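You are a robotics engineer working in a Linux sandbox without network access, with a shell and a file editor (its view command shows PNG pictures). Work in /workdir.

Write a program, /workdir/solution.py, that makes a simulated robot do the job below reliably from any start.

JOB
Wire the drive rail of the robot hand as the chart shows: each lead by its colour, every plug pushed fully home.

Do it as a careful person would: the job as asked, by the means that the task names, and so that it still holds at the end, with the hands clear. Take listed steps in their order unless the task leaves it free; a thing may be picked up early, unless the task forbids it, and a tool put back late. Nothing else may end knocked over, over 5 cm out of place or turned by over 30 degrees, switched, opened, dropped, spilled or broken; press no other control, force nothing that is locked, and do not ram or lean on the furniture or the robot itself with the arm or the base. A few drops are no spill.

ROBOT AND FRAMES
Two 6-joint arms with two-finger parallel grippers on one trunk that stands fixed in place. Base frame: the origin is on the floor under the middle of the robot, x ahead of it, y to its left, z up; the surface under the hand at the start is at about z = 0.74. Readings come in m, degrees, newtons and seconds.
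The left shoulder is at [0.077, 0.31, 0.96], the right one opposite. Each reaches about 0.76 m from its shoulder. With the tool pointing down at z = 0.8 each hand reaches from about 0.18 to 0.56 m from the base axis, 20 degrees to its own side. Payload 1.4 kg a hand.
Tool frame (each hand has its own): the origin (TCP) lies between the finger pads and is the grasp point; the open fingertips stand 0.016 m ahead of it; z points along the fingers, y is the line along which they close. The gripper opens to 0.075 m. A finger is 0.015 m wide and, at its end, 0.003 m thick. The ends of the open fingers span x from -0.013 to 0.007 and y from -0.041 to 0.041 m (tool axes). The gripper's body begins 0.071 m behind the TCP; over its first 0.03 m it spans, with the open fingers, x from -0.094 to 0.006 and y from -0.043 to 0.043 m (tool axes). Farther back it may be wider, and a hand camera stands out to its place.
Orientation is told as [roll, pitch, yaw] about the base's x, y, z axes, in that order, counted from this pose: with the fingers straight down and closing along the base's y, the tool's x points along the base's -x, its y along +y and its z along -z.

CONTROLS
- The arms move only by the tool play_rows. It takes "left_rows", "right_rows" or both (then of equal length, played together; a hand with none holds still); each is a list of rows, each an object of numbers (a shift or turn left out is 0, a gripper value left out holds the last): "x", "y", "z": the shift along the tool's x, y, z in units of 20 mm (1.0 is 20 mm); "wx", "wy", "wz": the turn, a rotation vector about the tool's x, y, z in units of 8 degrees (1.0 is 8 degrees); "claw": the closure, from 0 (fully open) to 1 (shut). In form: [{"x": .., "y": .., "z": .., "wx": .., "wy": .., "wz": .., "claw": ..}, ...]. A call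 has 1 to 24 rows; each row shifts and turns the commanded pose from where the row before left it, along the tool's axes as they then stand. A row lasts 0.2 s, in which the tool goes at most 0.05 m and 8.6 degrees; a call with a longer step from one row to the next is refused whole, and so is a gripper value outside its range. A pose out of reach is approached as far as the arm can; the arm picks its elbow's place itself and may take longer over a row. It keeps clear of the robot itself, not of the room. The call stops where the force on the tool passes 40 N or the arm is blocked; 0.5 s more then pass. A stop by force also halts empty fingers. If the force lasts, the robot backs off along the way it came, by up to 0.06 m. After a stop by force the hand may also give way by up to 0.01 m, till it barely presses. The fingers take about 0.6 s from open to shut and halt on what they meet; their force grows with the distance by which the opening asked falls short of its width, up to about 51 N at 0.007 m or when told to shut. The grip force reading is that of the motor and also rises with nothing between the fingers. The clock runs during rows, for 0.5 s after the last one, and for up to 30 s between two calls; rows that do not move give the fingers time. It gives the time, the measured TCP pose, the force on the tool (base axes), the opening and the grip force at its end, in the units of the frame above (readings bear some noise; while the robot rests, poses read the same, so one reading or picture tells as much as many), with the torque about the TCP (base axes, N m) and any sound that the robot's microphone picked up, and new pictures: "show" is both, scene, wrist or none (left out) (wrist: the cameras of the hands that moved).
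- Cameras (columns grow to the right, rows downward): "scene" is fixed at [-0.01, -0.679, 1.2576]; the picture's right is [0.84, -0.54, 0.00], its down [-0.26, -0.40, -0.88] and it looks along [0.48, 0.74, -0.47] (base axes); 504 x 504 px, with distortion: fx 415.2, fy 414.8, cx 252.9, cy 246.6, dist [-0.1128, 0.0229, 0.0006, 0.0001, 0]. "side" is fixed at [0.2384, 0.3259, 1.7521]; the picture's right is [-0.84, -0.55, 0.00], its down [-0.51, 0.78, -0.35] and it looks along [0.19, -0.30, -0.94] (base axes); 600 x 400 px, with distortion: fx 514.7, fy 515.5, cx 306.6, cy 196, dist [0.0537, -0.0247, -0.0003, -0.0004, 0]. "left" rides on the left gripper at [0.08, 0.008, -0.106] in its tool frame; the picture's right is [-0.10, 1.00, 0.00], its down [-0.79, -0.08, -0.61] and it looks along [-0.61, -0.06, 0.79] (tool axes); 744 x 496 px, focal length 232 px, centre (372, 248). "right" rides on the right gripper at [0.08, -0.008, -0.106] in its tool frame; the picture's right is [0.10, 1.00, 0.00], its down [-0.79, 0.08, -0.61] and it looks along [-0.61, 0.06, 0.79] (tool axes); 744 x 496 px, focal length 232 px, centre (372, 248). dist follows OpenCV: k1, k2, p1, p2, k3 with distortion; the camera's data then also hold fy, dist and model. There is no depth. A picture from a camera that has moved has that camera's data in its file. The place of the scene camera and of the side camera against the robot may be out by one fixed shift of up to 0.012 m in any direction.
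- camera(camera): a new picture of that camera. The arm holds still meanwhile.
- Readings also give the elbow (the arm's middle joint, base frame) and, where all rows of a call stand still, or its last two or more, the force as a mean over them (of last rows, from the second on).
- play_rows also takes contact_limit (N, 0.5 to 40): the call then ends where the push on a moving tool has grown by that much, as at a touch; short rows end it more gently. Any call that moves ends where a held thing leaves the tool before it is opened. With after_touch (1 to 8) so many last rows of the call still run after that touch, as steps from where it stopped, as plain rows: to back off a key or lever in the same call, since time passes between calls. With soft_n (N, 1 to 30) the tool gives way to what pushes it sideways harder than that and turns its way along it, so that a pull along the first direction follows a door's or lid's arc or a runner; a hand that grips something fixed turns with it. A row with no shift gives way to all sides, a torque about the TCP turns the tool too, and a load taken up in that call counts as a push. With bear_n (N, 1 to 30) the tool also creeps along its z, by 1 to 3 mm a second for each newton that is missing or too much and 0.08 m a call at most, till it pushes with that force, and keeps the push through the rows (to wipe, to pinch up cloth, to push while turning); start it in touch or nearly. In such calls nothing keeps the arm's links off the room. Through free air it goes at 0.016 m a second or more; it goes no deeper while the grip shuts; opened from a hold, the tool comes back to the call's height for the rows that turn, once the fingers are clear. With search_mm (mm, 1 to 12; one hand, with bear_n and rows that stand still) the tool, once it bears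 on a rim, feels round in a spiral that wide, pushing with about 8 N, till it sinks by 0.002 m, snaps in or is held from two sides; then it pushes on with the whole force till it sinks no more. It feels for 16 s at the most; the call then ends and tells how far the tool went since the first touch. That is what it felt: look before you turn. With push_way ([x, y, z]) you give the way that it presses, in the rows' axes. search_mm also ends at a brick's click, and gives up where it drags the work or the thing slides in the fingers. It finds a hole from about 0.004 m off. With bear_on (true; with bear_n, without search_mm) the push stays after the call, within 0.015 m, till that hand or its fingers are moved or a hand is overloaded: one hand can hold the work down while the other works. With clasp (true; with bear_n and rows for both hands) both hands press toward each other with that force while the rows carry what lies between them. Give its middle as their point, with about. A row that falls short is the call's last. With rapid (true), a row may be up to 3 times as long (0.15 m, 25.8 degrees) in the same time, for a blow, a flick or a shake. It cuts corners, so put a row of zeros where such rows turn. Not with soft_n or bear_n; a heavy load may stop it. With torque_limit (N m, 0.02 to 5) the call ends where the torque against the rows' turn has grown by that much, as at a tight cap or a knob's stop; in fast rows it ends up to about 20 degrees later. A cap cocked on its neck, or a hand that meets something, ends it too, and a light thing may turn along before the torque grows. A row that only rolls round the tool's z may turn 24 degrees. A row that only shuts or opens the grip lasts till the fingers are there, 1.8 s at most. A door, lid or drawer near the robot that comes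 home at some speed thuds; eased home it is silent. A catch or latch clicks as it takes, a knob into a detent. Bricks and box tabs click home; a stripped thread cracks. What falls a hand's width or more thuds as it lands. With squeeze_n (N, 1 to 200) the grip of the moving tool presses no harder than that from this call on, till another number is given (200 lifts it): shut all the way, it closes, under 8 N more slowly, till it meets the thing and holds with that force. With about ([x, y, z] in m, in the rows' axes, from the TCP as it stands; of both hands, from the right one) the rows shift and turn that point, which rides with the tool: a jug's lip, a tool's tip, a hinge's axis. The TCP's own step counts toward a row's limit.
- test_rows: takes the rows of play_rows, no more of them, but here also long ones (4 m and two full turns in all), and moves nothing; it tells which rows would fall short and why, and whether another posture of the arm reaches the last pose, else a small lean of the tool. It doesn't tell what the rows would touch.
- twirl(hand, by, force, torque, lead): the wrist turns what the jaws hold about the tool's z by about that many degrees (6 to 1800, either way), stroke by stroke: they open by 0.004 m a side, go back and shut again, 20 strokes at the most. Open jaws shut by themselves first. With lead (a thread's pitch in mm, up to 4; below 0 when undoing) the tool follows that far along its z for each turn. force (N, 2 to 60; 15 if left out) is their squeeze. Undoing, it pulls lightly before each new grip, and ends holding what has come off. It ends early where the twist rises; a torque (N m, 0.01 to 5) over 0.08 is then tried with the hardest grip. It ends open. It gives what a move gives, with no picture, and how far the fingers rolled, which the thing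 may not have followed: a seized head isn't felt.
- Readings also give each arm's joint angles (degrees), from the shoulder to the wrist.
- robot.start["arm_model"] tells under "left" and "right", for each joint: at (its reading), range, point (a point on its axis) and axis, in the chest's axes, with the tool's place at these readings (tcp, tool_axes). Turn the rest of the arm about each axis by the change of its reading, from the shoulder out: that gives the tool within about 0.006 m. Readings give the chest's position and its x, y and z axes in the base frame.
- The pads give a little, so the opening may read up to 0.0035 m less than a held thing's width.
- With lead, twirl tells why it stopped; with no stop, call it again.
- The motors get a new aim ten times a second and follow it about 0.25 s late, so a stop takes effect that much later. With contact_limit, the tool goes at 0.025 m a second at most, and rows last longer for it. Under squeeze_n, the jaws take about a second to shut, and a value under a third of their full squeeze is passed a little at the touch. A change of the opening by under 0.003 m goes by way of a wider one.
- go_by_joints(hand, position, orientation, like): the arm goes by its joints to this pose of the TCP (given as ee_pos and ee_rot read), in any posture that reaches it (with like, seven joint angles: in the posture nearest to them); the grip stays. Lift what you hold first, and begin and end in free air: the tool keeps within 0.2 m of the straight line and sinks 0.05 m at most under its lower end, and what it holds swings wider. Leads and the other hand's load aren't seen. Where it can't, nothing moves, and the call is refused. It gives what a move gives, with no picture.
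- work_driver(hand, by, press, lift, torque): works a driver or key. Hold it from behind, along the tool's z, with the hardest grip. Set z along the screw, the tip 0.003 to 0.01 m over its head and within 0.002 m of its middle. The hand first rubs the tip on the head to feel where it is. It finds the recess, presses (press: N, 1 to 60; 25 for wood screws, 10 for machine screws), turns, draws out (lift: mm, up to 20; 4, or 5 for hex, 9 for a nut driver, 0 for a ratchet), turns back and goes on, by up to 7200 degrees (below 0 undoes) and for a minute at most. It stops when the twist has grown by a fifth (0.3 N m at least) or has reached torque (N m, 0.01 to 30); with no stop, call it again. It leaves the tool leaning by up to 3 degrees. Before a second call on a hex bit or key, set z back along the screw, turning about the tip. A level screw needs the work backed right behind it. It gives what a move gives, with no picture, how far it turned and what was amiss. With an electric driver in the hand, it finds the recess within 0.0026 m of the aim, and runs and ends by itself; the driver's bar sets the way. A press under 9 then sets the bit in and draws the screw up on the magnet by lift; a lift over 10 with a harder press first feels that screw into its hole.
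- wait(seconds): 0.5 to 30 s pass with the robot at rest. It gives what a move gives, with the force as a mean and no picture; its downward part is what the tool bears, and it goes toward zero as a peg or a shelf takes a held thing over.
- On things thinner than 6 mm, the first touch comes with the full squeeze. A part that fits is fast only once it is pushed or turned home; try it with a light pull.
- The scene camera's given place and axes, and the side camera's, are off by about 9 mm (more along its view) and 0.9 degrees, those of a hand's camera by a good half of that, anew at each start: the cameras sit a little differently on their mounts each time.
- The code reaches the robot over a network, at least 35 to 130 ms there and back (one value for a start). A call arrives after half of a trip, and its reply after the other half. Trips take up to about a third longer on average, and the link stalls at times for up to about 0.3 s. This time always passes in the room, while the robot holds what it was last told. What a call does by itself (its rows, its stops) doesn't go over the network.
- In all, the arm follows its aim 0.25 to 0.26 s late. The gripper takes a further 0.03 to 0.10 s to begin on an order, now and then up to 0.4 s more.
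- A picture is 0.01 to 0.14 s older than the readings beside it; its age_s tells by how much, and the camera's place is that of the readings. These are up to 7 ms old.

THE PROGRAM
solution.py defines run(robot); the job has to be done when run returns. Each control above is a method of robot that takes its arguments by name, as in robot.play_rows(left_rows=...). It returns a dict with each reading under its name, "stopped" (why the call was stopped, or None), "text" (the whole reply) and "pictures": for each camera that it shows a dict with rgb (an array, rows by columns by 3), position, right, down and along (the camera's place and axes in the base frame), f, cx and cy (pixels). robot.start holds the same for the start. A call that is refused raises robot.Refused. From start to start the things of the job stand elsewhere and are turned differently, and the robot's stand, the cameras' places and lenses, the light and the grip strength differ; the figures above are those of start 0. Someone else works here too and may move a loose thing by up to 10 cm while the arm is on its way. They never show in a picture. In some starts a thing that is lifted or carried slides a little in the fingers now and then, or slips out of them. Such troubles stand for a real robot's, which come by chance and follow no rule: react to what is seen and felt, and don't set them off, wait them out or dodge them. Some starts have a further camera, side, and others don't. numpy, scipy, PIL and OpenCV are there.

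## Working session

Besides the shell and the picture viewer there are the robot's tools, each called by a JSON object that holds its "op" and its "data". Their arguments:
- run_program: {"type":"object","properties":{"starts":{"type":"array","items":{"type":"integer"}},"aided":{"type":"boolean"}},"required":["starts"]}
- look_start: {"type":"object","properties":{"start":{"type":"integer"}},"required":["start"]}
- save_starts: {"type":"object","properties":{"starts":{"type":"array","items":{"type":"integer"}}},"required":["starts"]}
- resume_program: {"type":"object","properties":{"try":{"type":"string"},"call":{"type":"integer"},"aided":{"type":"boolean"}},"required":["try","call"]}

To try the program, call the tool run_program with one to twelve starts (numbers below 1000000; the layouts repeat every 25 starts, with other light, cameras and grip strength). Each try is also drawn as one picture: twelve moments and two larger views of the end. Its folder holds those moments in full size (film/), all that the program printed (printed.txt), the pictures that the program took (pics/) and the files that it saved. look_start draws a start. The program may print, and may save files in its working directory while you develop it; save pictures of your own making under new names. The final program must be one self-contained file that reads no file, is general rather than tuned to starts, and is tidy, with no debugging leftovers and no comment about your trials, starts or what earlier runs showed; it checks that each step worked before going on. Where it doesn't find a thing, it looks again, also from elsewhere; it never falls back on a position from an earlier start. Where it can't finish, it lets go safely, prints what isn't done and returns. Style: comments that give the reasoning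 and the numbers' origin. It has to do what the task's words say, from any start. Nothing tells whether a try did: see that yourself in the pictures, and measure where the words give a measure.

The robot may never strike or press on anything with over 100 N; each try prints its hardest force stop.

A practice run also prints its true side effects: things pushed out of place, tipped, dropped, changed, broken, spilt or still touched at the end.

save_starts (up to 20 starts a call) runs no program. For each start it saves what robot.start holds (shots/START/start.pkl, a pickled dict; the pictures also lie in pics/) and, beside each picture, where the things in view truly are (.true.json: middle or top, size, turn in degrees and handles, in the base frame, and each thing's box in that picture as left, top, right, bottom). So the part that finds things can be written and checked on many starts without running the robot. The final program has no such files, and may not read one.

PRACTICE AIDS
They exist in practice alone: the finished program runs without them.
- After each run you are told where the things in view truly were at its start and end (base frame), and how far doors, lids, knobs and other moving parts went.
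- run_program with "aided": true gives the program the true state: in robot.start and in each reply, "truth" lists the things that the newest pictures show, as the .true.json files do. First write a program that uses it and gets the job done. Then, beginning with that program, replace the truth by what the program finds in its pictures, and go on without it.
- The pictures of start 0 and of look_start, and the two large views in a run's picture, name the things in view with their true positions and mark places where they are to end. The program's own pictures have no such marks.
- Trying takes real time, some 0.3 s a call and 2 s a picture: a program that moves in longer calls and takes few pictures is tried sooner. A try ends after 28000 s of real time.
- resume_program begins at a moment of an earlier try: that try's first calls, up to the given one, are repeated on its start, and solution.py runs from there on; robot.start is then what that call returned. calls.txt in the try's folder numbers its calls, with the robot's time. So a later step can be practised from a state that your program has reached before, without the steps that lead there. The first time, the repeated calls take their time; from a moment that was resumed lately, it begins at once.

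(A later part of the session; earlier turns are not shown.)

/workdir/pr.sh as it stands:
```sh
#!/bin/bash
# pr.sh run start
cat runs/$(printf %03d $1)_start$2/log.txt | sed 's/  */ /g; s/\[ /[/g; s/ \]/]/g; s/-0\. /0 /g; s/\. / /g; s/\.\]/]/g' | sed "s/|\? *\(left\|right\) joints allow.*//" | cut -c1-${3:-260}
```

```bash
cd /workdir && sed -n 1,330p src/g_job.py
```

```text
# ---------------------------------------------------------------- the job

# The chart: each lead's colour and its two sockets, in mm along the rail from the supply's.
LEADS = [("red", 0, 216), ("yellow", 78, 254), ("blue", 151, 292),
         ("green", 330, 387), ("green", 427, 481), ("green", 521, 575), ("green", 615, 669)]
PITCH = 35          # at this lean the fingers' sloping fronts clear the modules when a plug is home
HEEL = np.array([6, 0, 16])     # the fingers' lowest corner when they lean ahead
HOVER = (0, 0, 45)  # from where the hand takes a last look before it comes down
TRAVEL_Z = 110      # the empty hand's way, over all cords
CARRY_Z = 66        # a carried plug's way, over seated plugs (48 mm) with room for the arm's sag
CROWDED = 0.015     # a cord across a grip's box fills a tenth of it
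HOME = 0.6          # a plug's gap is measured to about this many mm
LINKED = 40         # a cord seen all the way costs under 0, one hidden for 100 mm about this much


def tool_on(place, pitch, height):
    """The tool with its heel height mm over a point of the table, heading along the x axis of place."""
    axes = tool_axes(pitch, yaw_of(place))
    return Pose(axes, np.r_[place.t[:2], height] - axes @ HEEL)


def grasp_pose(plug, pitch=PITCH, turn=0):
    """The heel is 9 mm behind the body's middle and 5.5 mm below its axis, which leaves 11 mm of pad on it."""
    heel = plug * Pose(rot((0, 0, turn)), (-BODY / 2, 0, 0)) * Pose(t=(-9, 0, 0))
    return tool_on(heel, pitch, max(heel.t[2] - 5.5, 1.5))


def clearance(colour, held):
    """How far the fingers stay from the modules when the plug, held like this, is home; 7 mm if all is exact."""
    x, _, z = held.inv()(gripper_points(GRIP_READS[colour])).T
    return -x[z + SOCKET_Z < FACE_Z[1]].max()


def lift_off(tool, plug):
    """The tool's way up with a plug. It goes backward too, so that the nose lifts no other cord."""
    back = -plug.R[:, 0] * [1, 1, 0]
    return [tool.moved(12 * back + (0, 0, 8)), tool.moved(20 * back + (0, 0, CARRY_Z - plug.t[2]))]


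def route(plug, u):
    """The poses that a hand must reach to take this plug to socket u and press it in."""
    grasp, home = grasp_pose(plug), grasp_pose(socket_pose(u))
    return [grasp.moved(HOVER), grasp, *lift_off(grasp, plug), home.moved((-40, 0, 25)), home.moved((10, 0, 0))]


def tool_at(colour, held, u, tip):
    """The tool's pose that puts the held plug square before socket u, its tip so far from the socket's mouth."""
    return socket_pose(u).moved(np.subtract(tip, (NOSE[colour], 0, 0))) * held.inv()


def tip_at(hand, colour, held, u):
    """Where the readings put the held plug's tip, from the mouth of socket u."""
    return (hand.pose * held)((NOSE[colour], 0, 0)) - socket_pose(u).t


def u_of(plug):
    return -middle_of(plug)[1]


def nearest(plugs, plug, within):
    """The one of plugs that is this plug, seen again; None if none lies within so many mm."""
    gaps = [norm((middle_of(p) - middle_of(plug))[:2]) for p in plugs]
    return plugs[np.argmin(gaps)] if plugs and min(gaps) < within else None


class Wiring:
    def __init__(self, hands):
        self.hands = hands
        self.out = list(hands)      # the hands that aren't parked
        self.seated = set()         # the sockets that hold their plug
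        self.loose = {}             # for each colour the plugs on the table at the last survey, from the left
        self.came_from = {}         # for each socket where its plug lay
        self.last_roll = 1
        self.trim = np.zeros(3)     # by how much the hand trails its aim on the way into a socket

    # ------------------------------------------------------------ getting about

    def travel(self, hand, goal, opening=None):
        """Takes the empty hand to goal, over the cords. Gives whether it got there."""
        if hand not in self.out:
            self.out.append(hand)
        hand.rest = np.zeros(6)     # that held for the last posture only
        for _ in range(3):
            path = [p.moved((0, 0, TRAVEL_Z - p.t[2])) for p in (hand.pose, goal) if p.t[2] < TRAVEL_Z - 15]
            if goal.t[2] >= TRAVEL_Z - 15:
                there = hand.move(*path, goal, step=35, opening=opening, settle=4)
            else:
                there = hand.move(*path, step=35, opening=opening) and hand.move(goal, settle=2)
            if there and norm(hand.pose.t - goal.t) < 10:       # friction leaves up to 6 mm
                return True
            say("    travel off", hand.pose.t - goal.t, hand.aim.t - hand.read.t)  #D
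            if norm(hand.aim.t - hand.read.t) > 10:
                hand.aim = hand.read
        return False

    def park(self, but=None):
        for hand in [hand for hand in self.out if hand is not but]:
            self.travel(hand, hand.base * Pose(tool_axes(20), (320, 430 if hand.side == "left" else -430, 900)))
            self.out.remove(hand)

    def hand_for(self, *goals):
        """The hand on the side of these poses, or the other if only that one reaches them all; else None.

        The hand that isn't needed is parked.
        """
        side = np.mean([self.hands[0].base.inv()(goal.t)[1] for goal in goals])
        side += sum(50 if hand.side == "left" else -50 for hand in self.out)
        for hand in self.hands if side > 0 else self.hands[::-1]:
            if all(hand.reaches(goal) for goal in goals):
                self.park(but=hand)
                if hand.clears_robot(goals):
                    return hand
        return None

    def fits(self, tool, opening):
        """Whether the hand there is clear of the modules, the stop button on top of them, and seated plugs."""
        x, y, z = tool(gripper_points(opening)).T
        hit = (x > -3) & (y < 45) & (y > -740) & (z < np.where(abs(y + 78) < 30, 116, 86))
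        for u in self.seated:
            hit |= (x > -38) & (abs(y + u) < 9) & (abs(z - SOCKET_Z) < 9)
        return not hit.any()

    # ------------------------------------------------------------ looking

    def look_from(self, u, cameras):
        """A picture from the first of these camera places (x, z, the tool's lean) that a hand reaches.

        Where none is reached, or the rail's print doesn't place the picture, places beside them are tried.
        """
        tries = sorted((abs(aside) / 50 + back / 25 + k / 2, aside, back, *camera) for k, camera in enumerate(cameras)
                       for aside in range(-400, 401, 50) for back in (0, 30, 60))
        blind = 0
        for _, aside, back, x, z, pitch in tries:
            axes = tool_axes(pitch)
            goal = Pose(axes, [x - back, -u - aside, z] - axes @ self.hands[0].mount.t)
            hand = self.fits(goal, OPENING) and self.hand_for(goal)
            if hand:
                self.travel(hand, goal, OPENING)
                view = hand.look()
                if view.agree >= PLACED or blind == 3:
                    return view
                say("    blind", goal.t, pitch)  #D
                blind += 1
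        raise Stuck("no hand reaches a place to look from")

    def look_down(self, x, u, height, pitches):
        """A picture from above with the loose plugs in it; x is in the middle of what the fingers don't hide."""
        # That part runs from 9 degrees behind the tool's z to the fingertips, 31 degrees ahead of it.
        view = self.look_from(u, [(x - height * np.tan(np.radians([pitch - 9, pitch + 31])).mean(), height, pitch)
                                  for pitch in pitches])
        taken = [view.project(middle_of(socket_pose(u))) for u in self.seated]
        view.plugs = {colour: [p for p in find_plugs(view, colour)
                               if all(norm(view.project(middle_of(p)) - uv) > 8 for uv in taken)] for colour in HUES}
        return view

    def overview(self, u, x=-145):
        """From 290 mm up the picture takes in the table from the rail to its edge."""
        return self.look_down(x, u, 290, (12, 20))

    def close_view(self, plug):
        x, y, _ = plug((-BODY - BOOT, 0, 0))
        return self.look_down(min(x, -60), -y, 230, (5, 15, 25))

    def survey(self, shift=(0, 0)):
        """Notes all loose plugs, each from the picture that shows it most nearly from above."""
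        calibrate(self.hands)
        places = np.array([40, 330, 620]) + shift[1]
        found = []
        for u in places if self.hands[0] in self.out else places[::-1]:
            view = self.overview(u, shift[0] - 145)
            note_map(view, "survey")  #D
            found += [(abs(plug.t[1] - view.pose.t[1]), colour, plug, view)
                      for colour, plugs in view.plugs.items() for plug in plugs]
        self.loose = {colour: [] for colour in HUES}
        for aside, colour, plug, view in sorted(found, key=lambda f: f[0]):
            if (aside < 230 or not 0 < u_of(plug) < 660) and not nearest(self.loose[colour], plug, 14):
                plug.view = view
                self.loose[colour] = sorted(self.loose[colour] + [plug], key=u_of)

    def find_partner(self, colour, u, v):
        """The other end of the lead in socket u, which belongs in socket v; None if there is no such plug."""
        claims = []

        def support(plug):
            return sum(lead if nearest([other], plug, 12) else -lead for other, lead in claims)

        middle = (u + v) / 2
        for x, shift in ((-135, 0), (-160, 70), (-160, -70), (-90, 0), (-210, 0), (-145, 200), (-145, -200)):
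            view = self.overview(middle + shift, x)
            plugs = view.plugs[colour] + [socket_pose(v)] * (v in self.seated)
            if colour != "green" or not plugs:
                note_map(view, "partner")  #D
                if plugs:
                    return min(plugs, key=lambda p: abs(p.t[1] - view.pose.t[1]))
                continue
            # All bus leads look alike, so the cord is followed. Where cords touch, one picture may not settle
            # it; each then counts by its lead over the next best plug.
            costs = link_costs(view, socket_pose(u), plugs)
            note_map(view, "partner", costs)  #D
            best, second = np.sort(np.r_[costs, LINKED + 10])[:2]
            if costs.min() < 2 * LINKED:
                claims.append((plugs[costs.argmin()], second - best if costs.min() < LINKED else 1))
                if support(claims[-1][0]) > 18:
                    break
        else:
            say("  unsure", [round(float(support(p))) for p, _ in claims])  #D
        return max((plug for plug, _ in claims), key=support, default=None)

    # ------------------------------------------------------------ one plug

    def come_down(self, hand, tool):
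        """The last 10 mm of the way down are aimed by what the hand was off before them."""
        above = tool.moved((0, 0, 10))
        return hand.move(above, step=12) and hand.move(tool.moved(0.7 * (above.t - hand.pose.t)), step=5)

    def pick(self, hand, colour, plug, pitch=PITCH, turn=0):
        """Grips the plug. Gives its pose in the tool's frame, or None with the fingers open again."""
        opening = WIDTH[colour] + 9
        if not self.travel(hand, grasp_pose(plug, pitch, turn).moved(HOVER), opening):
            return None
        view = hand.look()
        seen, share = fit_plug([view], colour, plug, (2.5, 3, 1, 2, 1, 3))
        note(hand, view, "hover", colour, seen, share=share, moved=seen.t - plug.t)  #D
        if share < 0.4:
            return None
        for _ in range(2):
            if not self.come_down(hand, grasp_pose(seen, pitch, turn)):
                break
            hand.grip(0)
            view, tool = hand.look(), hand.pose
            # The jaws centre the plug and square it up. A small tilt in a fit is noise: it lies flat then.
            heading = seen.R[:, 0] * [1, 1, abs(seen.R[2, 0]) > 0.07]
            side = tool.R[:, 1] * (-1 if turn else 1)
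            up = np.cross(heading, side)
            up /= norm(up)
            guess = Pose(np.c_[np.cross(side, up), side, up], tool(tool.inv()(seen.t) * [1, 0, 1]))
            seen, share = fit_plug([view], colour, guess, (1, 0.05, 0.7, 0.1, 0.3, 0.1), (4, 2.5, 1.5, 1.5))
            covered = covered_share(view, colour, seen)
            ahead, _, high = (tool.t - grasp_pose(seen, pitch, turn).t) @ rot((0, 0, yaw_of(seen) + turn))
            note(hand, view, "shut", colour, seen, share=share, heel=tool(HEEL)[2], covered=covered, ahead=ahead, high=high)  #D
            if colour == "green" and abs(hand.width - ON_SIDE_READS) < 0.8:
                self.tip_over(hand, seen)
                return None
            if abs(hand.width - GRIP_READS[colour]) > 1 or share < 0.4 or covered > 0.05:
                break
            if -4.5 < ahead < 3 and high < 2.5:     # else the fingers would meet the module, or hold too little
                return tool.inv() * seen
            hand.grip(opening)
        self.let_go(hand, opening)
        return None

    def tip_over(self, hand, plug):
        """Rolls a held bus plug that lay on its side past its tipping angle of 42 degrees and lets it settle."""
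        held = hand.pose.inv() * plug
        self.last_roll = -self.last_roll        # if the cord's twist undid the last try, the other way helps it
        for roll in self.last_roll * np.array([65, 55, -65, -55]):
            tool = plug * Pose(rot((roll, 0, 0))) * held.inv()
            tool = tool.moved((0, 0, 3 - tool(gripper_points(22))[:, 2].min()))
            path = [hand.pose.moved((0, 0, 20)), tool.moved((0, 0, 12)), tool]
            away = tool.moved(-25 * tool.R[:, 2])
            if self.fits(tool, 22) and all(hand.reaches(pose) for pose in path + [away]):
                say("  tip", roll, (tool * held).t)  #D
                if hand.move(*path[:2], step=10) and hand.move(tool, step=4):
                    hand.grip(22)
                    hand.move(away, step=8)
                break
        self.let_go(hand, 22)

    def carry(self, hand, colour, *legs):
        """Follows each leg of poses; False if the plug left the fingers or its cord holds the hand back."""
        for leg in legs:
            there = hand.move(*leg, step=16) and norm(hand.pose.t - leg[-1].t) < 18
            say("    carry", hand.pose.t - leg[-1].t, f"w {hand.width:.1f}", extra_text(hand))  #D
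            if not there or hand.width < GRIP_READS[colour] - 1.5:
                return False
        return True

    def held_now(self, hand, colour, held):
        """The plug's pose in the tool after a new look, as it may have slid between the fingers.

        From behind, a fit is good to only 5 degrees and 4 mm along the plug, so it counts only if the old
        pose clearly fails to match.
        """
        view = hand.look()
        plug = seen = hand.pose * held
        before = fit_plug([view], colour, plug, [0.3] * 6, (1.5,))[1]
        for reaches in ((8, 5, 3, 2, 1.5), (3, 2, 1.5), (3, 2, 1.5)):
            seen, share = fit_plug([view], colour, seen, (2, 0.3, 3, 0.3, 4, 0.3), reaches)
        points = outline(view, colour, plug)[0]
        shift = norm(view.project(seen(points)) - view.project(plug(points))).mean()
        tilt = norm(turn_of(seen.R @ plug.R.T))
        slid = share > max(0.55, before + 0.2) and (shift > 2.5 or tilt > 6)
        note(hand, view, "standoff", colour, plug, before=before, share=share, px=shift, off=plug.inv()(middle_of(seen)) + [13, 0, 0], da=ang(plug.inv() * seen)[1], SLID="slid!" if slid else "", clear=clearance(colour, hand.pose.inv() * seen if slid else held))  #D
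        return hand.pose.inv() * seen if slid else held

    def press(self, hand, colour, held, u, *steps):
        """Steps: where the plug's tip is to be against socket u, and the push there. Gives whether it snapped."""
        aims = [hand.aim_for(tool_at(colour, held, u, self.trim + tip), (socket_pose(u)(tip), (force, 0, 0)))
                for tip, force in steps]
        hand.play(hand.rows(aims, 4 if max(abs(force) for _, force in steps) <= 10 else 8) + [{}])
        say(f"     F{steps[-1][1]} {tip_at(hand, colour, held, u)}{'S' * ('snap' in hand.reply['text'])}")  #D
        return "snap" in hand.reply["text"]

    def enter(self, hand, colour, held, u):
        """Finds socket u with the plug that waits before it. Gives the plug's pose in the tool once it is in."""
        for y, z in ((0, 0), (0, 0), (0, -1.3), (0, 1.3), (1.3, 0), (-1.3, 0), (0, -2.6), (0, 2.6)):
            if hand.width < GRIP_READS[colour] - 1.5:
                break
            held = self.held_now(hand, colour, held)
            if clearance(colour, held) < 1.5 or not hand.reaches(tool_at(colour, held, u, (NOSE[colour] + 10, 0, 0))):
                break
            # The joints' friction makes the hand trail by a steady amount as long as it keeps going ahead.
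            self.trim = np.zeros(3)
            for x in (-9, -5, -2):
                hand.move(tool_at(colour, held, u, self.trim + (x, y, z)), step=4)
                self.trim += 0.75 * ((x, y, z) - tip_at(hand, colour, held, u))
            say("    at", tip_at(hand, colour, held, u))  #D
            self.press(hand, colour, held, u, ((2.5, y, z), 0), ((3.5, y, z), 5), ((5, y, z), 10))
            if tip_at(hand, colour, held, u)[0] > 4.3:      # against the front, the arm gives 3 mm under 10 N
                return held
            say("    miss")  #D
            self.press(hand, colour, held, u, (tip_at(hand, colour, held, u), 0))
            hand.move(tool_at(colour, held, u, (-13, y, z)), step=8)
        return None

    def push_home(self, hand, colour, held, u):
        """Presses harder step by step, to one step beyond the latch's snap. Gives whether it snapped."""
        snapped = False
        for force in (16, 21, 26, 31, 35):      # the robot stops itself at 40 N
```

```bash
cd /workdir && sed -n 331,640p src/g_job.py; cat dbg.py
```

```text
            depth, y, z = tip_at(hand, colour, held, u)
            last = snapped or (u in self.seated and force > 21)
            snapped |= self.press(hand, colour, held, u, ((min(depth + 2, NOSE[colour] + 1), y, z), force))
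            if last:
                break
        self.press(hand, colour, held, u, (tip_at(hand, colour, held, u) - self.trim, 0))
        say("    in" if snapped else "    again" if u in self.seated else "    NOSNAP")  #D
        return snapped

    def pull_out(self, hand, colour, held, u):
        """Draws the held plug straight out of socket u, no harder than needed."""
        self.trim = np.zeros(3)
        for force in (6, 12, 18, 24, 30):
            depth, y, z = tip_at(hand, colour, held, u)
            if depth < -4:      # under the pull the readings run some mm ahead of the plug
                break
            self.press(hand, colour, held, u, ((depth - 4, y, z), -force))
        hand.move(tool_at(colour, held, u, (-13, 0, 0)), step=8)

    def let_go(self, hand, opening):
        hand.grip(opening)
        back = hand.pose.R[:, 2] * [-1, -1, 0]
        hand.move(hand.pose.moved(10 * back + (0, 0, 25)), hand.pose.moved(35 * back + (0, 0, 55)), step=15)

    def lay_down(self, hand, colour, tool):
        """Takes the plug, if the hand still has it, over the cords and down to where the tool has this pose."""
        if hand.width > GRIP_READS[colour] - 3:
            here = hand.pose
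            high = max(here.t[2], tool.t[2] + CARRY_Z - AXIS_Z)
            if hand.move(*(p.moved((0, 0, high - p.t[2])) for p in (here, tool)), step=16):
                self.come_down(hand, tool.moved((0, 0, 0.5)))
        self.let_go(hand, WIDTH[colour] + 8)

    def plug_in(self, hand, colour, plug, u):
        """One try at taking a free plug to socket u. If that fails, the plug is laid down again."""
        held = self.pick(hand, colour, plug)
        if held is None:
            return False
        # The plug comes down close to the front, inside of all cords.
        start = hand.pose
        over, before = (tool_at(colour, held, u, (-13, 0, z)) for z in (CARRY_Z - SOCKET_Z, 0))
        if self.carry(hand, colour, lift_off(start, start * held), [over.moved((-12, 0, 0))], [over, before]):
            held = self.enter(hand, colour, held, u)
            if held and self.push_home(hand, colour, held, u):
                self.seated.add(u)
                self.came_from[u] = plug
                self.let_go(hand, WIDTH[colour] + 8)
                return True
            if held:
                note(hand, hand.look(), "home", colour, hand.pose * held)  #D
                self.pull_out(hand, colour, held, u)
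        self.lay_down(hand, colour, start)
        return False

    def turn_round(self, around, u):
        """Moves a free plug that no hand reaches at the lean for the sockets, with more upright fingers."""
        colour, plug = around.colour, around.plug
        yaw = np.clip(np.clip(yaw_of(plug), -20, 20), yaw_of(plug) - 100, yaw_of(plug) + 100)
        # The cord is stiff, so the plug stays best where it would swing to round a point of the cord.
        swung = Pose(rot((0, 0, yaw)), plug((-70, 0, 0)))((70 - BODY / 2, 0, 0))
        places = [lying(x, swung[1] + y, yaw) for x in range(-200, -49, 10) for y in range(-90, 91, 10)]
        places.sort(key=lambda p: (60 * around.at_grip(p, 6, 0.05) + norm(middle_of(p) - swung) / 50
                                   + abs(u_of(p) - u) / 200))
        for pitch, turn in ((25, 0), (12, 0), (0, 0), (0, 180)):
            grasp = grasp_pose(plug, pitch, turn)
            way = [grasp.moved(HOVER), grasp, *lift_off(grasp, plug)]
            if not (self.fits(grasp, WIDTH[colour] + 9) and self.hand_for(*way)):
                continue
            for place in places[:60]:
                goal = grasp_pose(place, pitch, turn)
                good = abs(yaw) > 20 or self.fits(grasp_pose(place), 25) and self.hand_for(*route(place, u))
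                hand = good and self.fits(goal, 25) and self.hand_for(*way, goal.moved((0, 0, 60)), goal)
                if hand:
                    say(f"  turn {pitch} {turn} to {middle_of(place)} {yaw:.0f}")  #D
                    held = self.pick(hand, colour, plug, pitch, turn)
                    if held:
                        self.carry(hand, colour, lift_off(hand.pose, hand.pose * held))
                        self.lay_down(hand, colour, goal)
                    return True
        return False

    def draw_out(self, around, u):
        """Pinches the plug's own cord and draws the plug back from under or between the other leads."""
        plug, cord = around.plug, around.cord
        pinches = []
        for k in range(4, 26, 2):
            along = cord[k - 2] - cord[k + 2]
            place = Pose(rot((0, 0, np.degrees(np.arctan2(along[1], along[0])))), cord[k])
            crowding = around.crowding(place, -8, 12, 10, 1)
            # Upright fingers can hold the cord either way round, but then need more room before them.
            for pitch, turn, extra in ((20, 0, 0), (35, 0, 0.3), (0, 0, 1), (0, 180, 1)):
                if pitch or k > 6:
                    pinches.append((60 * crowding + k / 10 + extra, place, pitch, turn))
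        for _, place, pitch, turn in sorted(pinches, key=lambda p: p[0]):
            pinch = tool_on(place.moved(turn=(0, 0, turn)), pitch, -1.5)     # the tips must be on the table
            if not (self.fits(pinch, 14) and self.hand_for(pinch.moved(HOVER), pinch)):
                continue
            # The plug trails after the pinch, so a way straight back leaves it pointing at the rail.
            drags = []
            for heading in yaw_of(plug) + np.arange(-60, 61, 15):
                for length in (35, 50, 65, 80, 100):
                    way = rot((0, 0, heading)) @ [-length, 0, 0]
                    end = lying(*(middle_of(plug) + way)[:2], (heading + yaw_of(plug)) / 2)
                    swept = around.crowding(Pose(rot((0, 0, heading)), place.t), -length - 8, 0, 8)
                    if -215 < middle_of(end)[0] < -55:
                        drags.append((60 * around.at_grip(end, 6, 0.05) + 30 * swept + length / 70 + abs(heading) / 60
                                      + abs(heading - yaw_of(plug)) / 100 + abs(u_of(end) - u) / 300, *way))
            for _, *way in sorted(drags)[:15]:
                goal = pinch.moved(way)
                hand = self.fits(goal, 14) and self.hand_for(pinch.moved(HOVER), pinch, goal)
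                if hand and self.travel(hand, pinch.moved(HOVER), 14):
                    hand.look()
                    if self.come_down(hand, pinch):
                        hand.grip(0)
                        note(hand, hand.look(), "pinch", around.colour, plug, way=np.array(way), heel=hand.pose(HEEL), pitch=tang(pinch))  #D
                        if hand.width > 1:
                            hand.move(pinch.moved((0, 0, 5)), goal.moved((0, 0, 5)), goal.moved((0, 0, 3)), step=8)
                    self.let_go(hand, 14)
                    return True
        return False

    def seat(self, colour, plug, u, failures):
        """Gets this plug into socket u, or else makes it easier to take. Gives whether it is in."""
        view = self.close_view(plug)
        plug = nearest(view.plugs[colour], plug, 14)
        if plug is None:
            note_map(view, "gone")  #D
            return False
        around = Surroundings(view, colour, plug)
        hand = self.fits(grasp_pose(plug), WIDTH[colour] + 9) and self.hand_for(*route(plug, u))
        note_map(view, f"{colour} {u} crowd {around.at_grip():.3f} {hand and hand.side}", around=around)  #D
        # Every third try goes the other way, in case the pictures mislead.
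        free = (around.at_grip() < CROWDED) != (failures % 3 == 2)
        if not free and self.draw_out(around, u):
            return False
        if hand:
            return self.plug_in(hand, colour, plug, u)
        if not self.turn_round(around, u):
            self.draw_out(around, u)
        return False

    def grip_seated(self, colour, u, gap, *onward):
        """Grips the plug that stands gap mm out of socket u. Gives the hand and the plug's pose in the tool."""
        plug = socket_pose(u).moved((-gap, 0, 0))
        grasp = grasp_pose(plug).moved((-1, 0, 0))
        hand = self.hand_for(grasp.moved(HOVER), grasp.moved((10, 0, 0)), *onward)
        if hand and self.travel(hand, grasp.moved(HOVER), WIDTH[colour] + 9):
            hand.look()
            if self.come_down(hand, grasp):
                hand.grip(0)
                view = hand.look()
                note(hand, view, "seated", colour, plug, off=hand.pose.t - grasp.t)  #D
                if abs(hand.width - GRIP_READS[colour]) < 1:
                    self.trim = np.zeros(3)
                    return hand, hand.pose.inv() * plug
            self.let_go(hand, WIDTH[colour] + 9)
        return None, None

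    def unplug(self, colour, u):
        """Takes the plug out of socket u and lays it where it came from."""
        place = grasp_pose(self.came_from[u])
        hand, held = self.grip_seated(colour, u, 0, place)
        if hand:
            self.seated.discard(u)
            self.pull_out(hand, colour, held, u)
            self.lay_down(hand, colour, place)

    # ------------------------------------------------------------ the leads

    def plugs_for(self, lead, todo):
        """The loose plugs meant for a lead that isn't begun. Bus leads are taken from the row's ends."""
        plugs = self.loose[lead[0]]
        pairs = [other for other in todo if other[0] == "green"]
        if lead[0] != "green":
            return plugs[:2]
        return plugs[:2] if lead is pairs[0] else plugs[:-3:-1] if lead is pairs[-1] else []

    def next_lead(self, todo):
        """The lead whose plugs lie free and whose cord, once wired, will hang over the fewest loose plugs."""
        def cost(lead):
            colour, left, right = lead
            if {left, right} & self.seated:
                return -1
            own, inset = self.plugs_for(lead, todo), 0.2 * (right - left)
            sweep = np.float32([(0, left - 15), (0, right + 15), (-110, right + 20 - inset), (-170, right - 2 * inset),
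                                (-170, left + 2 * inset), (-110, left - 20 + inset)])
            inside = [cv2.pointPolygonTest(sweep, (middle_of(p)[0], u_of(p)), True)
                      for plugs in self.loose.values() for p in plugs if p not in own]
            crowded = sum(Surroundings(p.view, colour, p).at_grip() > CROWDED for p in own)
            return np.clip(0.5 + np.array(inside) / 30, 0, 1).sum() + 0.8 * crowded + 5 * (2 - len(own))

        say("  plan", *[f"{lead[1]}:{cost(lead):.1f}" for lead in todo])  #D
        return min(todo, key=cost)

    def first_move(self, lead, todo):
        """The plug to begin with and its socket. Left goes to left, so that the cord isn't twisted."""
        colour, left, right = lead
        plugs = self.plugs_for(lead, todo)
        if not plugs:
            return None, left
        if colour == "green":
            view = plugs[0].view
            others = [p for p in view.plugs[colour] if p is not plugs[0]]
            if others and (costs := link_costs(view, plugs[0], others)).min() < LINKED:
                plugs = [plugs[0], others[costs.argmin()]]
            if others: say("  pair", np.sort(costs)[:3])  #D
        a, b = min(plugs, key=u_of), max(plugs, key=u_of)
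        # The shorter way first, as it drags the other plug less; but not across that other plug.
        moves = [(abs(u_of(a) - left) + 500 * (left > u_of(b) - 25), a, left),
                 (abs(u_of(b) - right) + 500 * (right < u_of(a) + 25), b, right)]
        return min(moves, key=lambda move: move[0])[1:]

    def wire(self, lead, todo):
        """Seats both ends of a lead, or gives up after nine tries in a row without a plug seated."""
        colour, left, right = lead
        failures, swaps, plug = 0, 0, None
        while not {left, right} <= self.seated and failures < 9:
            if left in self.seated or right in self.seated:
                done, u = (left, right) if left in self.seated else (right, left)
                plug = plug or self.find_partner(colour, done, u)
            else:
                if failures:
                    self.survey(((0, 0), (40, 80), (-40, -80))[(failures - 1) % 3])
                plug, u = self.first_move(lead, todo)
            failures = 0 if plug and self.seat(colour, plug, u, failures) else failures + (1 if plug else 3)
            plug = None
            if colour == "green" and {left, right} <= self.seated and swaps < 3:
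                # With both ends raised the cord shows better: it has to lead from the one socket to the other.
                other = self.find_partner(colour, done, u)
                if other and not nearest([other], socket_pose(u), 1):
                    say("  PAIR WRONG")  #D
                    self.unplug(colour, u)
                    swaps, plug = swaps + 1, other

    def measure_gaps(self):
        """How far each seated plug stands out, seen from above, where its back end shows against the table.

        A socket in which no plug shows is left out.
        """
        found = {}
        for middle in (40, 200, 380, 590):
            view = self.look_from(middle, [(x, 220, pitch) for x in (-80, -110) for pitch in (15, 22)])
            view.plugs = {}; note_map(view, "end")  #D
            for colour, *sockets in LEADS:
                for u in self.seated.intersection(sockets):
                    if abs(view.pose.t[1] + u) < 160:
                        fits = [fit_plug([view], colour, socket_pose(u).moved((x, 0, 0)), [3] + [0.3] * 5)
                                for x in (0, -6)]
                        seen, share = max(fits, key=lambda fit: fit[1])
                        found[u] = max(found.get(u, (0, 0)), (share, -seen.t[0]))
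        say("  seats", *[f"{u}: {gap:.1f}/{share:.2f}" for u, (share, gap) in sorted(found.items())])  #D
        return {u: gap for u, (share, gap) in found.items() if share > 0.25}

    def check_seats(self):
        """Pushes home once more what stands out. Gives the sockets whose plugs still do after two such rounds."""
        for last in (False, False, True):
            gaps = self.measure_gaps()
            self.seated &= set(gaps)
            proud = {u: gap for u, gap in gaps.items() if gap > HOME}
            if last or not proud:
                return set(proud)
            for u, gap in proud.items():
                colour = next(lead[0] for lead in LEADS if u in lead[1:])
                hand, held = self.grip_seated(colour, u, gap)
                if hand:
                    self.push_home(hand, colour, held, u)
                    self.let_go(hand, WIDTH[colour] + 8)

    def wire_all(self):
        """Wires all leads, coming back twice to what failed. Gives the sockets whose plugs aren't fully home."""
        for _ in range(3):
            todo = [lead for lead in LEADS if not set(lead[1:]) <= self.seated]
            while todo:
                self.survey()
                lead = self.next_lead(todo)
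                say("==", lead)  #D
                self.wire(lead, todo)
                todo.remove(lead)
                if lead[0] == "green" and len(self.seated.intersection(lead[1:])) == 1:
                    todo = [other for other in todo if other[0] != "green"]     # they might take its free end
            proud = self.check_seats()
            if len(self.seated) == 2 * len(LEADS):
                break
        return proud


class Stuck(Exception):
    pass


def run(robot):
    hands = find_bearings(robot)
    wiring = Wiring(hands)
    try:  #D
        wiring.wire_all()
        wiring.park()
    except Exception:  #D
        import traceback; say(traceback.format_exc()); print("CRASH", traceback.format_exc()[-250:])  #D
    dump(wiring)  #D

# ---- development only
import pickle
np.set_printoptions(suppress=True, linewidth=200, precision=1)
LOG = []
def ang(P): return Rotation.from_matrix(P.R).as_euler('xyz', degrees=True)
def tang(P): return Rotation.from_matrix(P.R @ FINGERS_DOWN).as_euler('xyz', degrees=True)
def draw(view, colour, pose, name, size=(110, 90), k=4, extra=()):
    im = cv2.resize(np.clip((view.rgb/255)**.75*280, 0, 255).astype(np.uint8), None, fx=k, fy=k, interpolation=cv2.INTER_CUBIC)
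    pts, _ = outline(view, colour, pose)
    for p in view.project(pose(pts[::2])): cv2.circle(im, tuple(np.round(p*k+(k-1)/2).astype(int)), 1, (255, 0, 255), -1)
    cv2.drawMarker(im, tuple(np.round(view.project(pose([NOSE[colour], 0, 0]))*k+(k-1)/2).astype(int)), (255, 255, 255), 0, 8)
    for e in extra: cv2.drawMarker(im, tuple(np.round(view.project(e)*k+(k-1)/2).astype(int)), (0, 255, 255), 1, 8)
    c = view.project(pose([-10, 0, 0])); x0 = int(np.clip(c[0]-size[0]/2, 0, 744-size[0]))*k; y0 = int(np.clip(c[1]-size[1]/2, 0, 496-size[1]))*k
    im = im[y0:y0+size[1]*k, x0:x0+size[0]*k][::-1, ::-1, ::-1].copy()
    cv2.putText(im, name, (4, 14), 0, .5, (255, 255, 255), 1)
    LOG.append(im); cv2.imwrite(f'd{len(LOG):03d}.png', im)
def truth_plugs(hand,reply=None):
    out=[]
    for t in (reply or hand.reply)['truth']:
        if 'plug' in t['name']:
            c=t['name'].split()[0]; L=BODY+BOOT+NOSE[c]
            out.append((c,hand.base*Pose(rot((0,0,t['yaw']+90)),1000*np.array(t['centre']))*Pose(t=(L/2-NOSE[c],0,0))))
    return out
def extra_text(h): return ' | '.join(l[:110] for l in h.reply['text'].split('\n') if not l.startswith(('left_','right_','chest','time','stops so far')) and 'joints allow' not in l)
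TXT=[]
def say(*a):
    t=' '.join(map(str,a)); TXT.append(t); open('log.txt','a').write(t+'\n')
def save_state(name,hands,**more):
    pickle.dump(([{k:(('P',v.R,v.t) if isinstance(v,Pose) else v) for k,v in h.__dict__.items() if k!='robot'} for h in hands],{k:(('P',v.R,v.t) if isinstance(v,Pose) else v) for k,v in more.items()}),open(name,'wb'))
def load_state(name,robot):
    hs,more=pickle.load(open(name,'rb')); out=[]
    fix=lambda d:{k:(Pose(v[1],v[2]) if isinstance(v,tuple) and len(v)==3 and isinstance(v[0],str) and v[0]=='P' else v) for k,v in d.items()}
    for d in hs:
        h=Hand.__new__(Hand); h.__dict__=fix(d); h.robot=robot; out.append(h)
    return out,fix(more)
def show_map(view,found,z=7,box=None):
    im=np.stack([table_map(view,np.ascontiguousarray(view.rgb[...,k]),z) for k in (2,1,0)],-1)
    im=cv2.resize(np.clip((im/255)**.75*280,0,255).astype(np.uint8),None,fx=2,fy=2,interpolation=cv2.INTER_CUBIC)
    for c,p,sh in found:
        q=(onto_plane(view,p(np.array([[-36,0,0],[NOSE[c],0,0.]])),z)-MAP_CORNER)*2+.5
        cv2.arrowedLine(im,tuple(map(int,q[0,::-1])),tuple(map(int,q[1,::-1])),(255,0,255),1,cv2.LINE_AA)
    return im[::-1,::-1]
import time
REC=[]; MAPS=[]; T0=time.time()
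def plain(v): return ('P',v.R,v.t) if isinstance(v,Pose) else v
def fmt(v): return f'{v:.2f}' if isinstance(v,(float,np.floating)) else f'{v.t}' if isinstance(v,Pose) else str(v)
def rec(view,name,colour,**kw): REC.append(dict(name=name,colour=colour,read=view.read.t,pose=plain(view.pose),white=view.white,fingers=np.packbits(view.fingers>0),**{k:plain(v) for k,v in kw.items()}))
def note(h,view,name,colour,plug,**kw):
    rec(view,name,colour,side=h.side,plug=plug,tool=h.pose,lens=h.lens,width=h.width,**kw)
    say(f"  {h.reply['time_s']:.0f} {h.side[0]} d{len(LOG)+1} {name}: {plug.t} {ang(plug)}",*[f'{k} {fmt(v)}' for k,v in kw.items()],f"w {h.width:.1f} n {view.agree}",extra_text(h))
    draw(view,colour,plug,name)
def note_map(view,name,costs=None,around=None):
    rec(view,name,None,plugs={c:[plain(p) for p in v] for c,v in view.plugs.items()})
    im=show_map(view,[(c,p,0) for c,v in view.plugs.items() for p in v],CORD)[::-1,::-1].copy()
    txt=''
    if costs is not None:
        path,length=view.paths[costs.argmin()]; txt=f'{np.sort(costs)[:3]} len {3*len(path)-3}/{length:.0f}'
        cv2.polylines(im,[np.round(path[:,::-1]*2).astype(np.int32)],False,(0,255,255),1)
    if around is not None:
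        cv2.polylines(im,[np.round((around.cord[:,:2]-MAP_CORNER)[:,::-1]*2).astype(np.int32)],False,(255,255,0),1); txt=f'{middle_of(around.plug)} {ang(around.plug)}'
    c=int(np.clip(2*(view.pose.t[1]-MAP_CORNER[1]),500,1820)); im=im[120:,c-500:c+500][::-1,::-1].copy(); MAPS.append(0); cv2.putText(im,f'{len(MAPS)} {name}',(8,700),0,1.2,(255,255,255),2)
    cv2.imwrite(f'm{len(MAPS):03d}.jpg',im)
    say(f' m{len(MAPS)}',name,txt,''.join(c[0]*len(v) for c,v in view.plugs.items()),f'n {view.agree}')
def seat_gap(view,colour,u):
    seen,share=fit_plug([view],colour,socket_pose(u),(3,0.3,0.3,.3,.3,.3)); return f'{seen.t[0]:.1f}/{share:.2f}'
MOVES=[]; LOOKS=[]; _play=Hand.play
def play(self,rows):
    r=_play(self,rows); MOVES.append((self.side,plain(self.aim),plain(self.read),self.angles,self.force,len(rows),self.reply['time_s'],None if r else self.reply['text']))
    if not r: say('    STOP',self.side,self.pose.t,extra_text(self))
    return r
Hand.play=play
def dump(w):
    pickle.dump((REC,MOVES),open('rec.pkl','wb')); pickle.dump(LOOKS,open('looks.pkl','wb')); n=lambda k:sum(k in t for t in TXT)
    print(f'seated {len(w.seated)} real {time.time()-T0:.0f}',*[f'{k.strip()}={n(k)}' for k in ('miss','NOSNAP','STOP','pinch:','  turn','gone','WRONG','unsure','slid!','  tip ','again','blind') if n(k)])
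```

```bash
cd /workdir && cat tr.sh rl.py ms.py; ./tr.sh 017 48 | cut -c1-900 | head -60
```

```text
#!/bin/bash
# tr.sh run start : terse story of a try
./pr.sh $1 $2 400 | python -c "
import sys,re
out=[]
for l in sys.stdin:
    l=l.strip()
    if l.startswith('=='): out.append('\n'+l[3:])
    elif m:=re.match(r'(m\d+) (\w+) (\d+) crowd (\S+) (\w+) (\[.*?\]) \[\S+ \S+ (\S+)\]',l): out.append(f'{m[1]}:{m[3]} c{float(m[4]):.2f} {m[5][0]} {[round(float(x)) for x in m[6][1:-1].split()[:2]]} y{float(m[7]):.0f}'.replace(', ',','))
    elif m:=re.match(r'(m\d+) gone',l): out.append(m[1]+'GONE')
    elif m:=re.match(r'\d+ \w (d\d+) pinch.*way \[(\S+) (\S+) .* w (\S+)',l): out.append(f'{m[1]}pinch({float(m[2]):.0f},{float(m[3]):.0f}){\"\" if float(m[4])>1 else \"EMPTY\"};')
    elif m:=re.match(r'\d+ \w (d\d+) hover.*share (\S+)',l):
        if float(m[2])<.4: out.append(m[1]+'HOVERBAD;')
    elif m:=re.match(r'\d+ \w (d\d+) shut.*share (\S+) heel \S+ covered (\S+) ahead (\S+) high (\S+) w (\S+)',l):
        s,c,a,h,w=map(float,m.groups()[1:])
        if s<.4 or c>.05 or not -4.5<a<3 or h>2.5 or min(abs(w-15),abs(w-12.3))>=1 or abs(w-13.3)<.5: out.append(f'{m[1]}shut(s{s} c{c} a{a:.0f} h{h:.0f} w{w});')
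    elif 'slid!' in l: out.append(l.split()[2]+'SLID')
    elif l.split()[0] in ('in','miss','NOSNAP','again','STOP','turn','tip','blind','unsure','PAIR'): out.append({'in':'IN |'}.get(l.split()[0],l.split()[0] if l.split()[0] not in('unsure','PAIR') else l))
    elif l.startswith('seats'): out.append('\n'+' '.join(f'{u}:{g}/{s}' for u,g,s in re.findall(r'(\d+): (\S+)/(\S+)',l) if float(g)>0.3 or float(s)<.45)+' (seats)')
print(' '.join(out))
"
# helpers to reload views of a run: V=load_run(run,start); V.map(n) / V.close(n) -> View with pose, plugs, fingers
from lib import *
import pickle,glob,json
from PIL import Image
np.set_printoptions(suppress=True,precision=1,linewidth=170)
def P(x): return Pose(*x[1:]) if isinstance(x,tuple) and len(x)==3 and isinstance(x[0],str) else x
def ang(p): return Rotation.from_matrix(p.R).as_euler('xyz',degrees=True)
def tang(p): return Rotation.from_matrix(p.R@FINGERS_DOWN).as_euler('xyz',degrees=True)
class load_run:
    def __init__(s,run,st):
        s.d=f'runs/{int(run):03d}_start{st}'; s.R,s.M=pickle.load(open(s.d+'/rec.pkl','rb'))
        s.files={}
        for f in sorted(glob.glob(s.d+'/pics/*.json')):
            if 'left' in f or 'right' in f: s.files.setdefault(tuple(np.round(1000*np.array(json.load(open(f))['position']),1)),f)
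        s.maps=[r for r in s.R if r['colour'] is None]; s.closes=[r for r in s.R if r['colour']]
    def view(s,r):
        f=s.files[tuple(np.round(r['read'],1))]; p=json.load(open(f)); p['rgb']=np.array(Image.open(f[:-5]+'.png').convert('RGB'))
        v=View(p,r['white']); v.pose=P(r['pose']); v.fingers=np.unpackbits(r['fingers']).reshape(v.grey.shape).astype(np.float32); v.file=f; v.r={k:P(x) for k,x in r.items()}
        if 'plugs' in r: v.plugs={c:[P(x) for x in l] for c,l in r['plugs'].items()}
        return v
    def map(s,n): return s.view(s.maps[n-1])
    def close(s,n): return s.view(s.closes[n-1])
def show(v,k=1): return cv2.resize(np.clip((v.rgb/255)**.75*280,0,255).astype(np.uint8),None,fx=k,fy=k,interpolation=cv2.INTER_CUBIC)[::-1,::-1,::-1].copy()
import sys,cv2,numpy as np
# ms.py run start cols scale n n n ... (maps; dN for close-ups)
a=sys.argv; d=f'runs/{int(a[1]):03d}_start{a[2]}'; c=int(a[3]); s=float(a[4])
ims=[cv2.resize(cv2.imread(f'{d}/d{int(n[1:]):03d}.png' if n[0]=='d' else f'{d}/m{int(n):03d}.jpg'),(int(1000*s),int(720*s)),interpolation=cv2.INTER_AREA) for n in a[5:]]
while len(ims)%c: ims.append(ims[0]*0)
cv2.imwrite('v/a.png',np.vstack([np.hstack(ims[i:i+c]) for i in range(0,len(ims),c)]))
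cat: runs/015_start48/log.txt: No such file or directory
```

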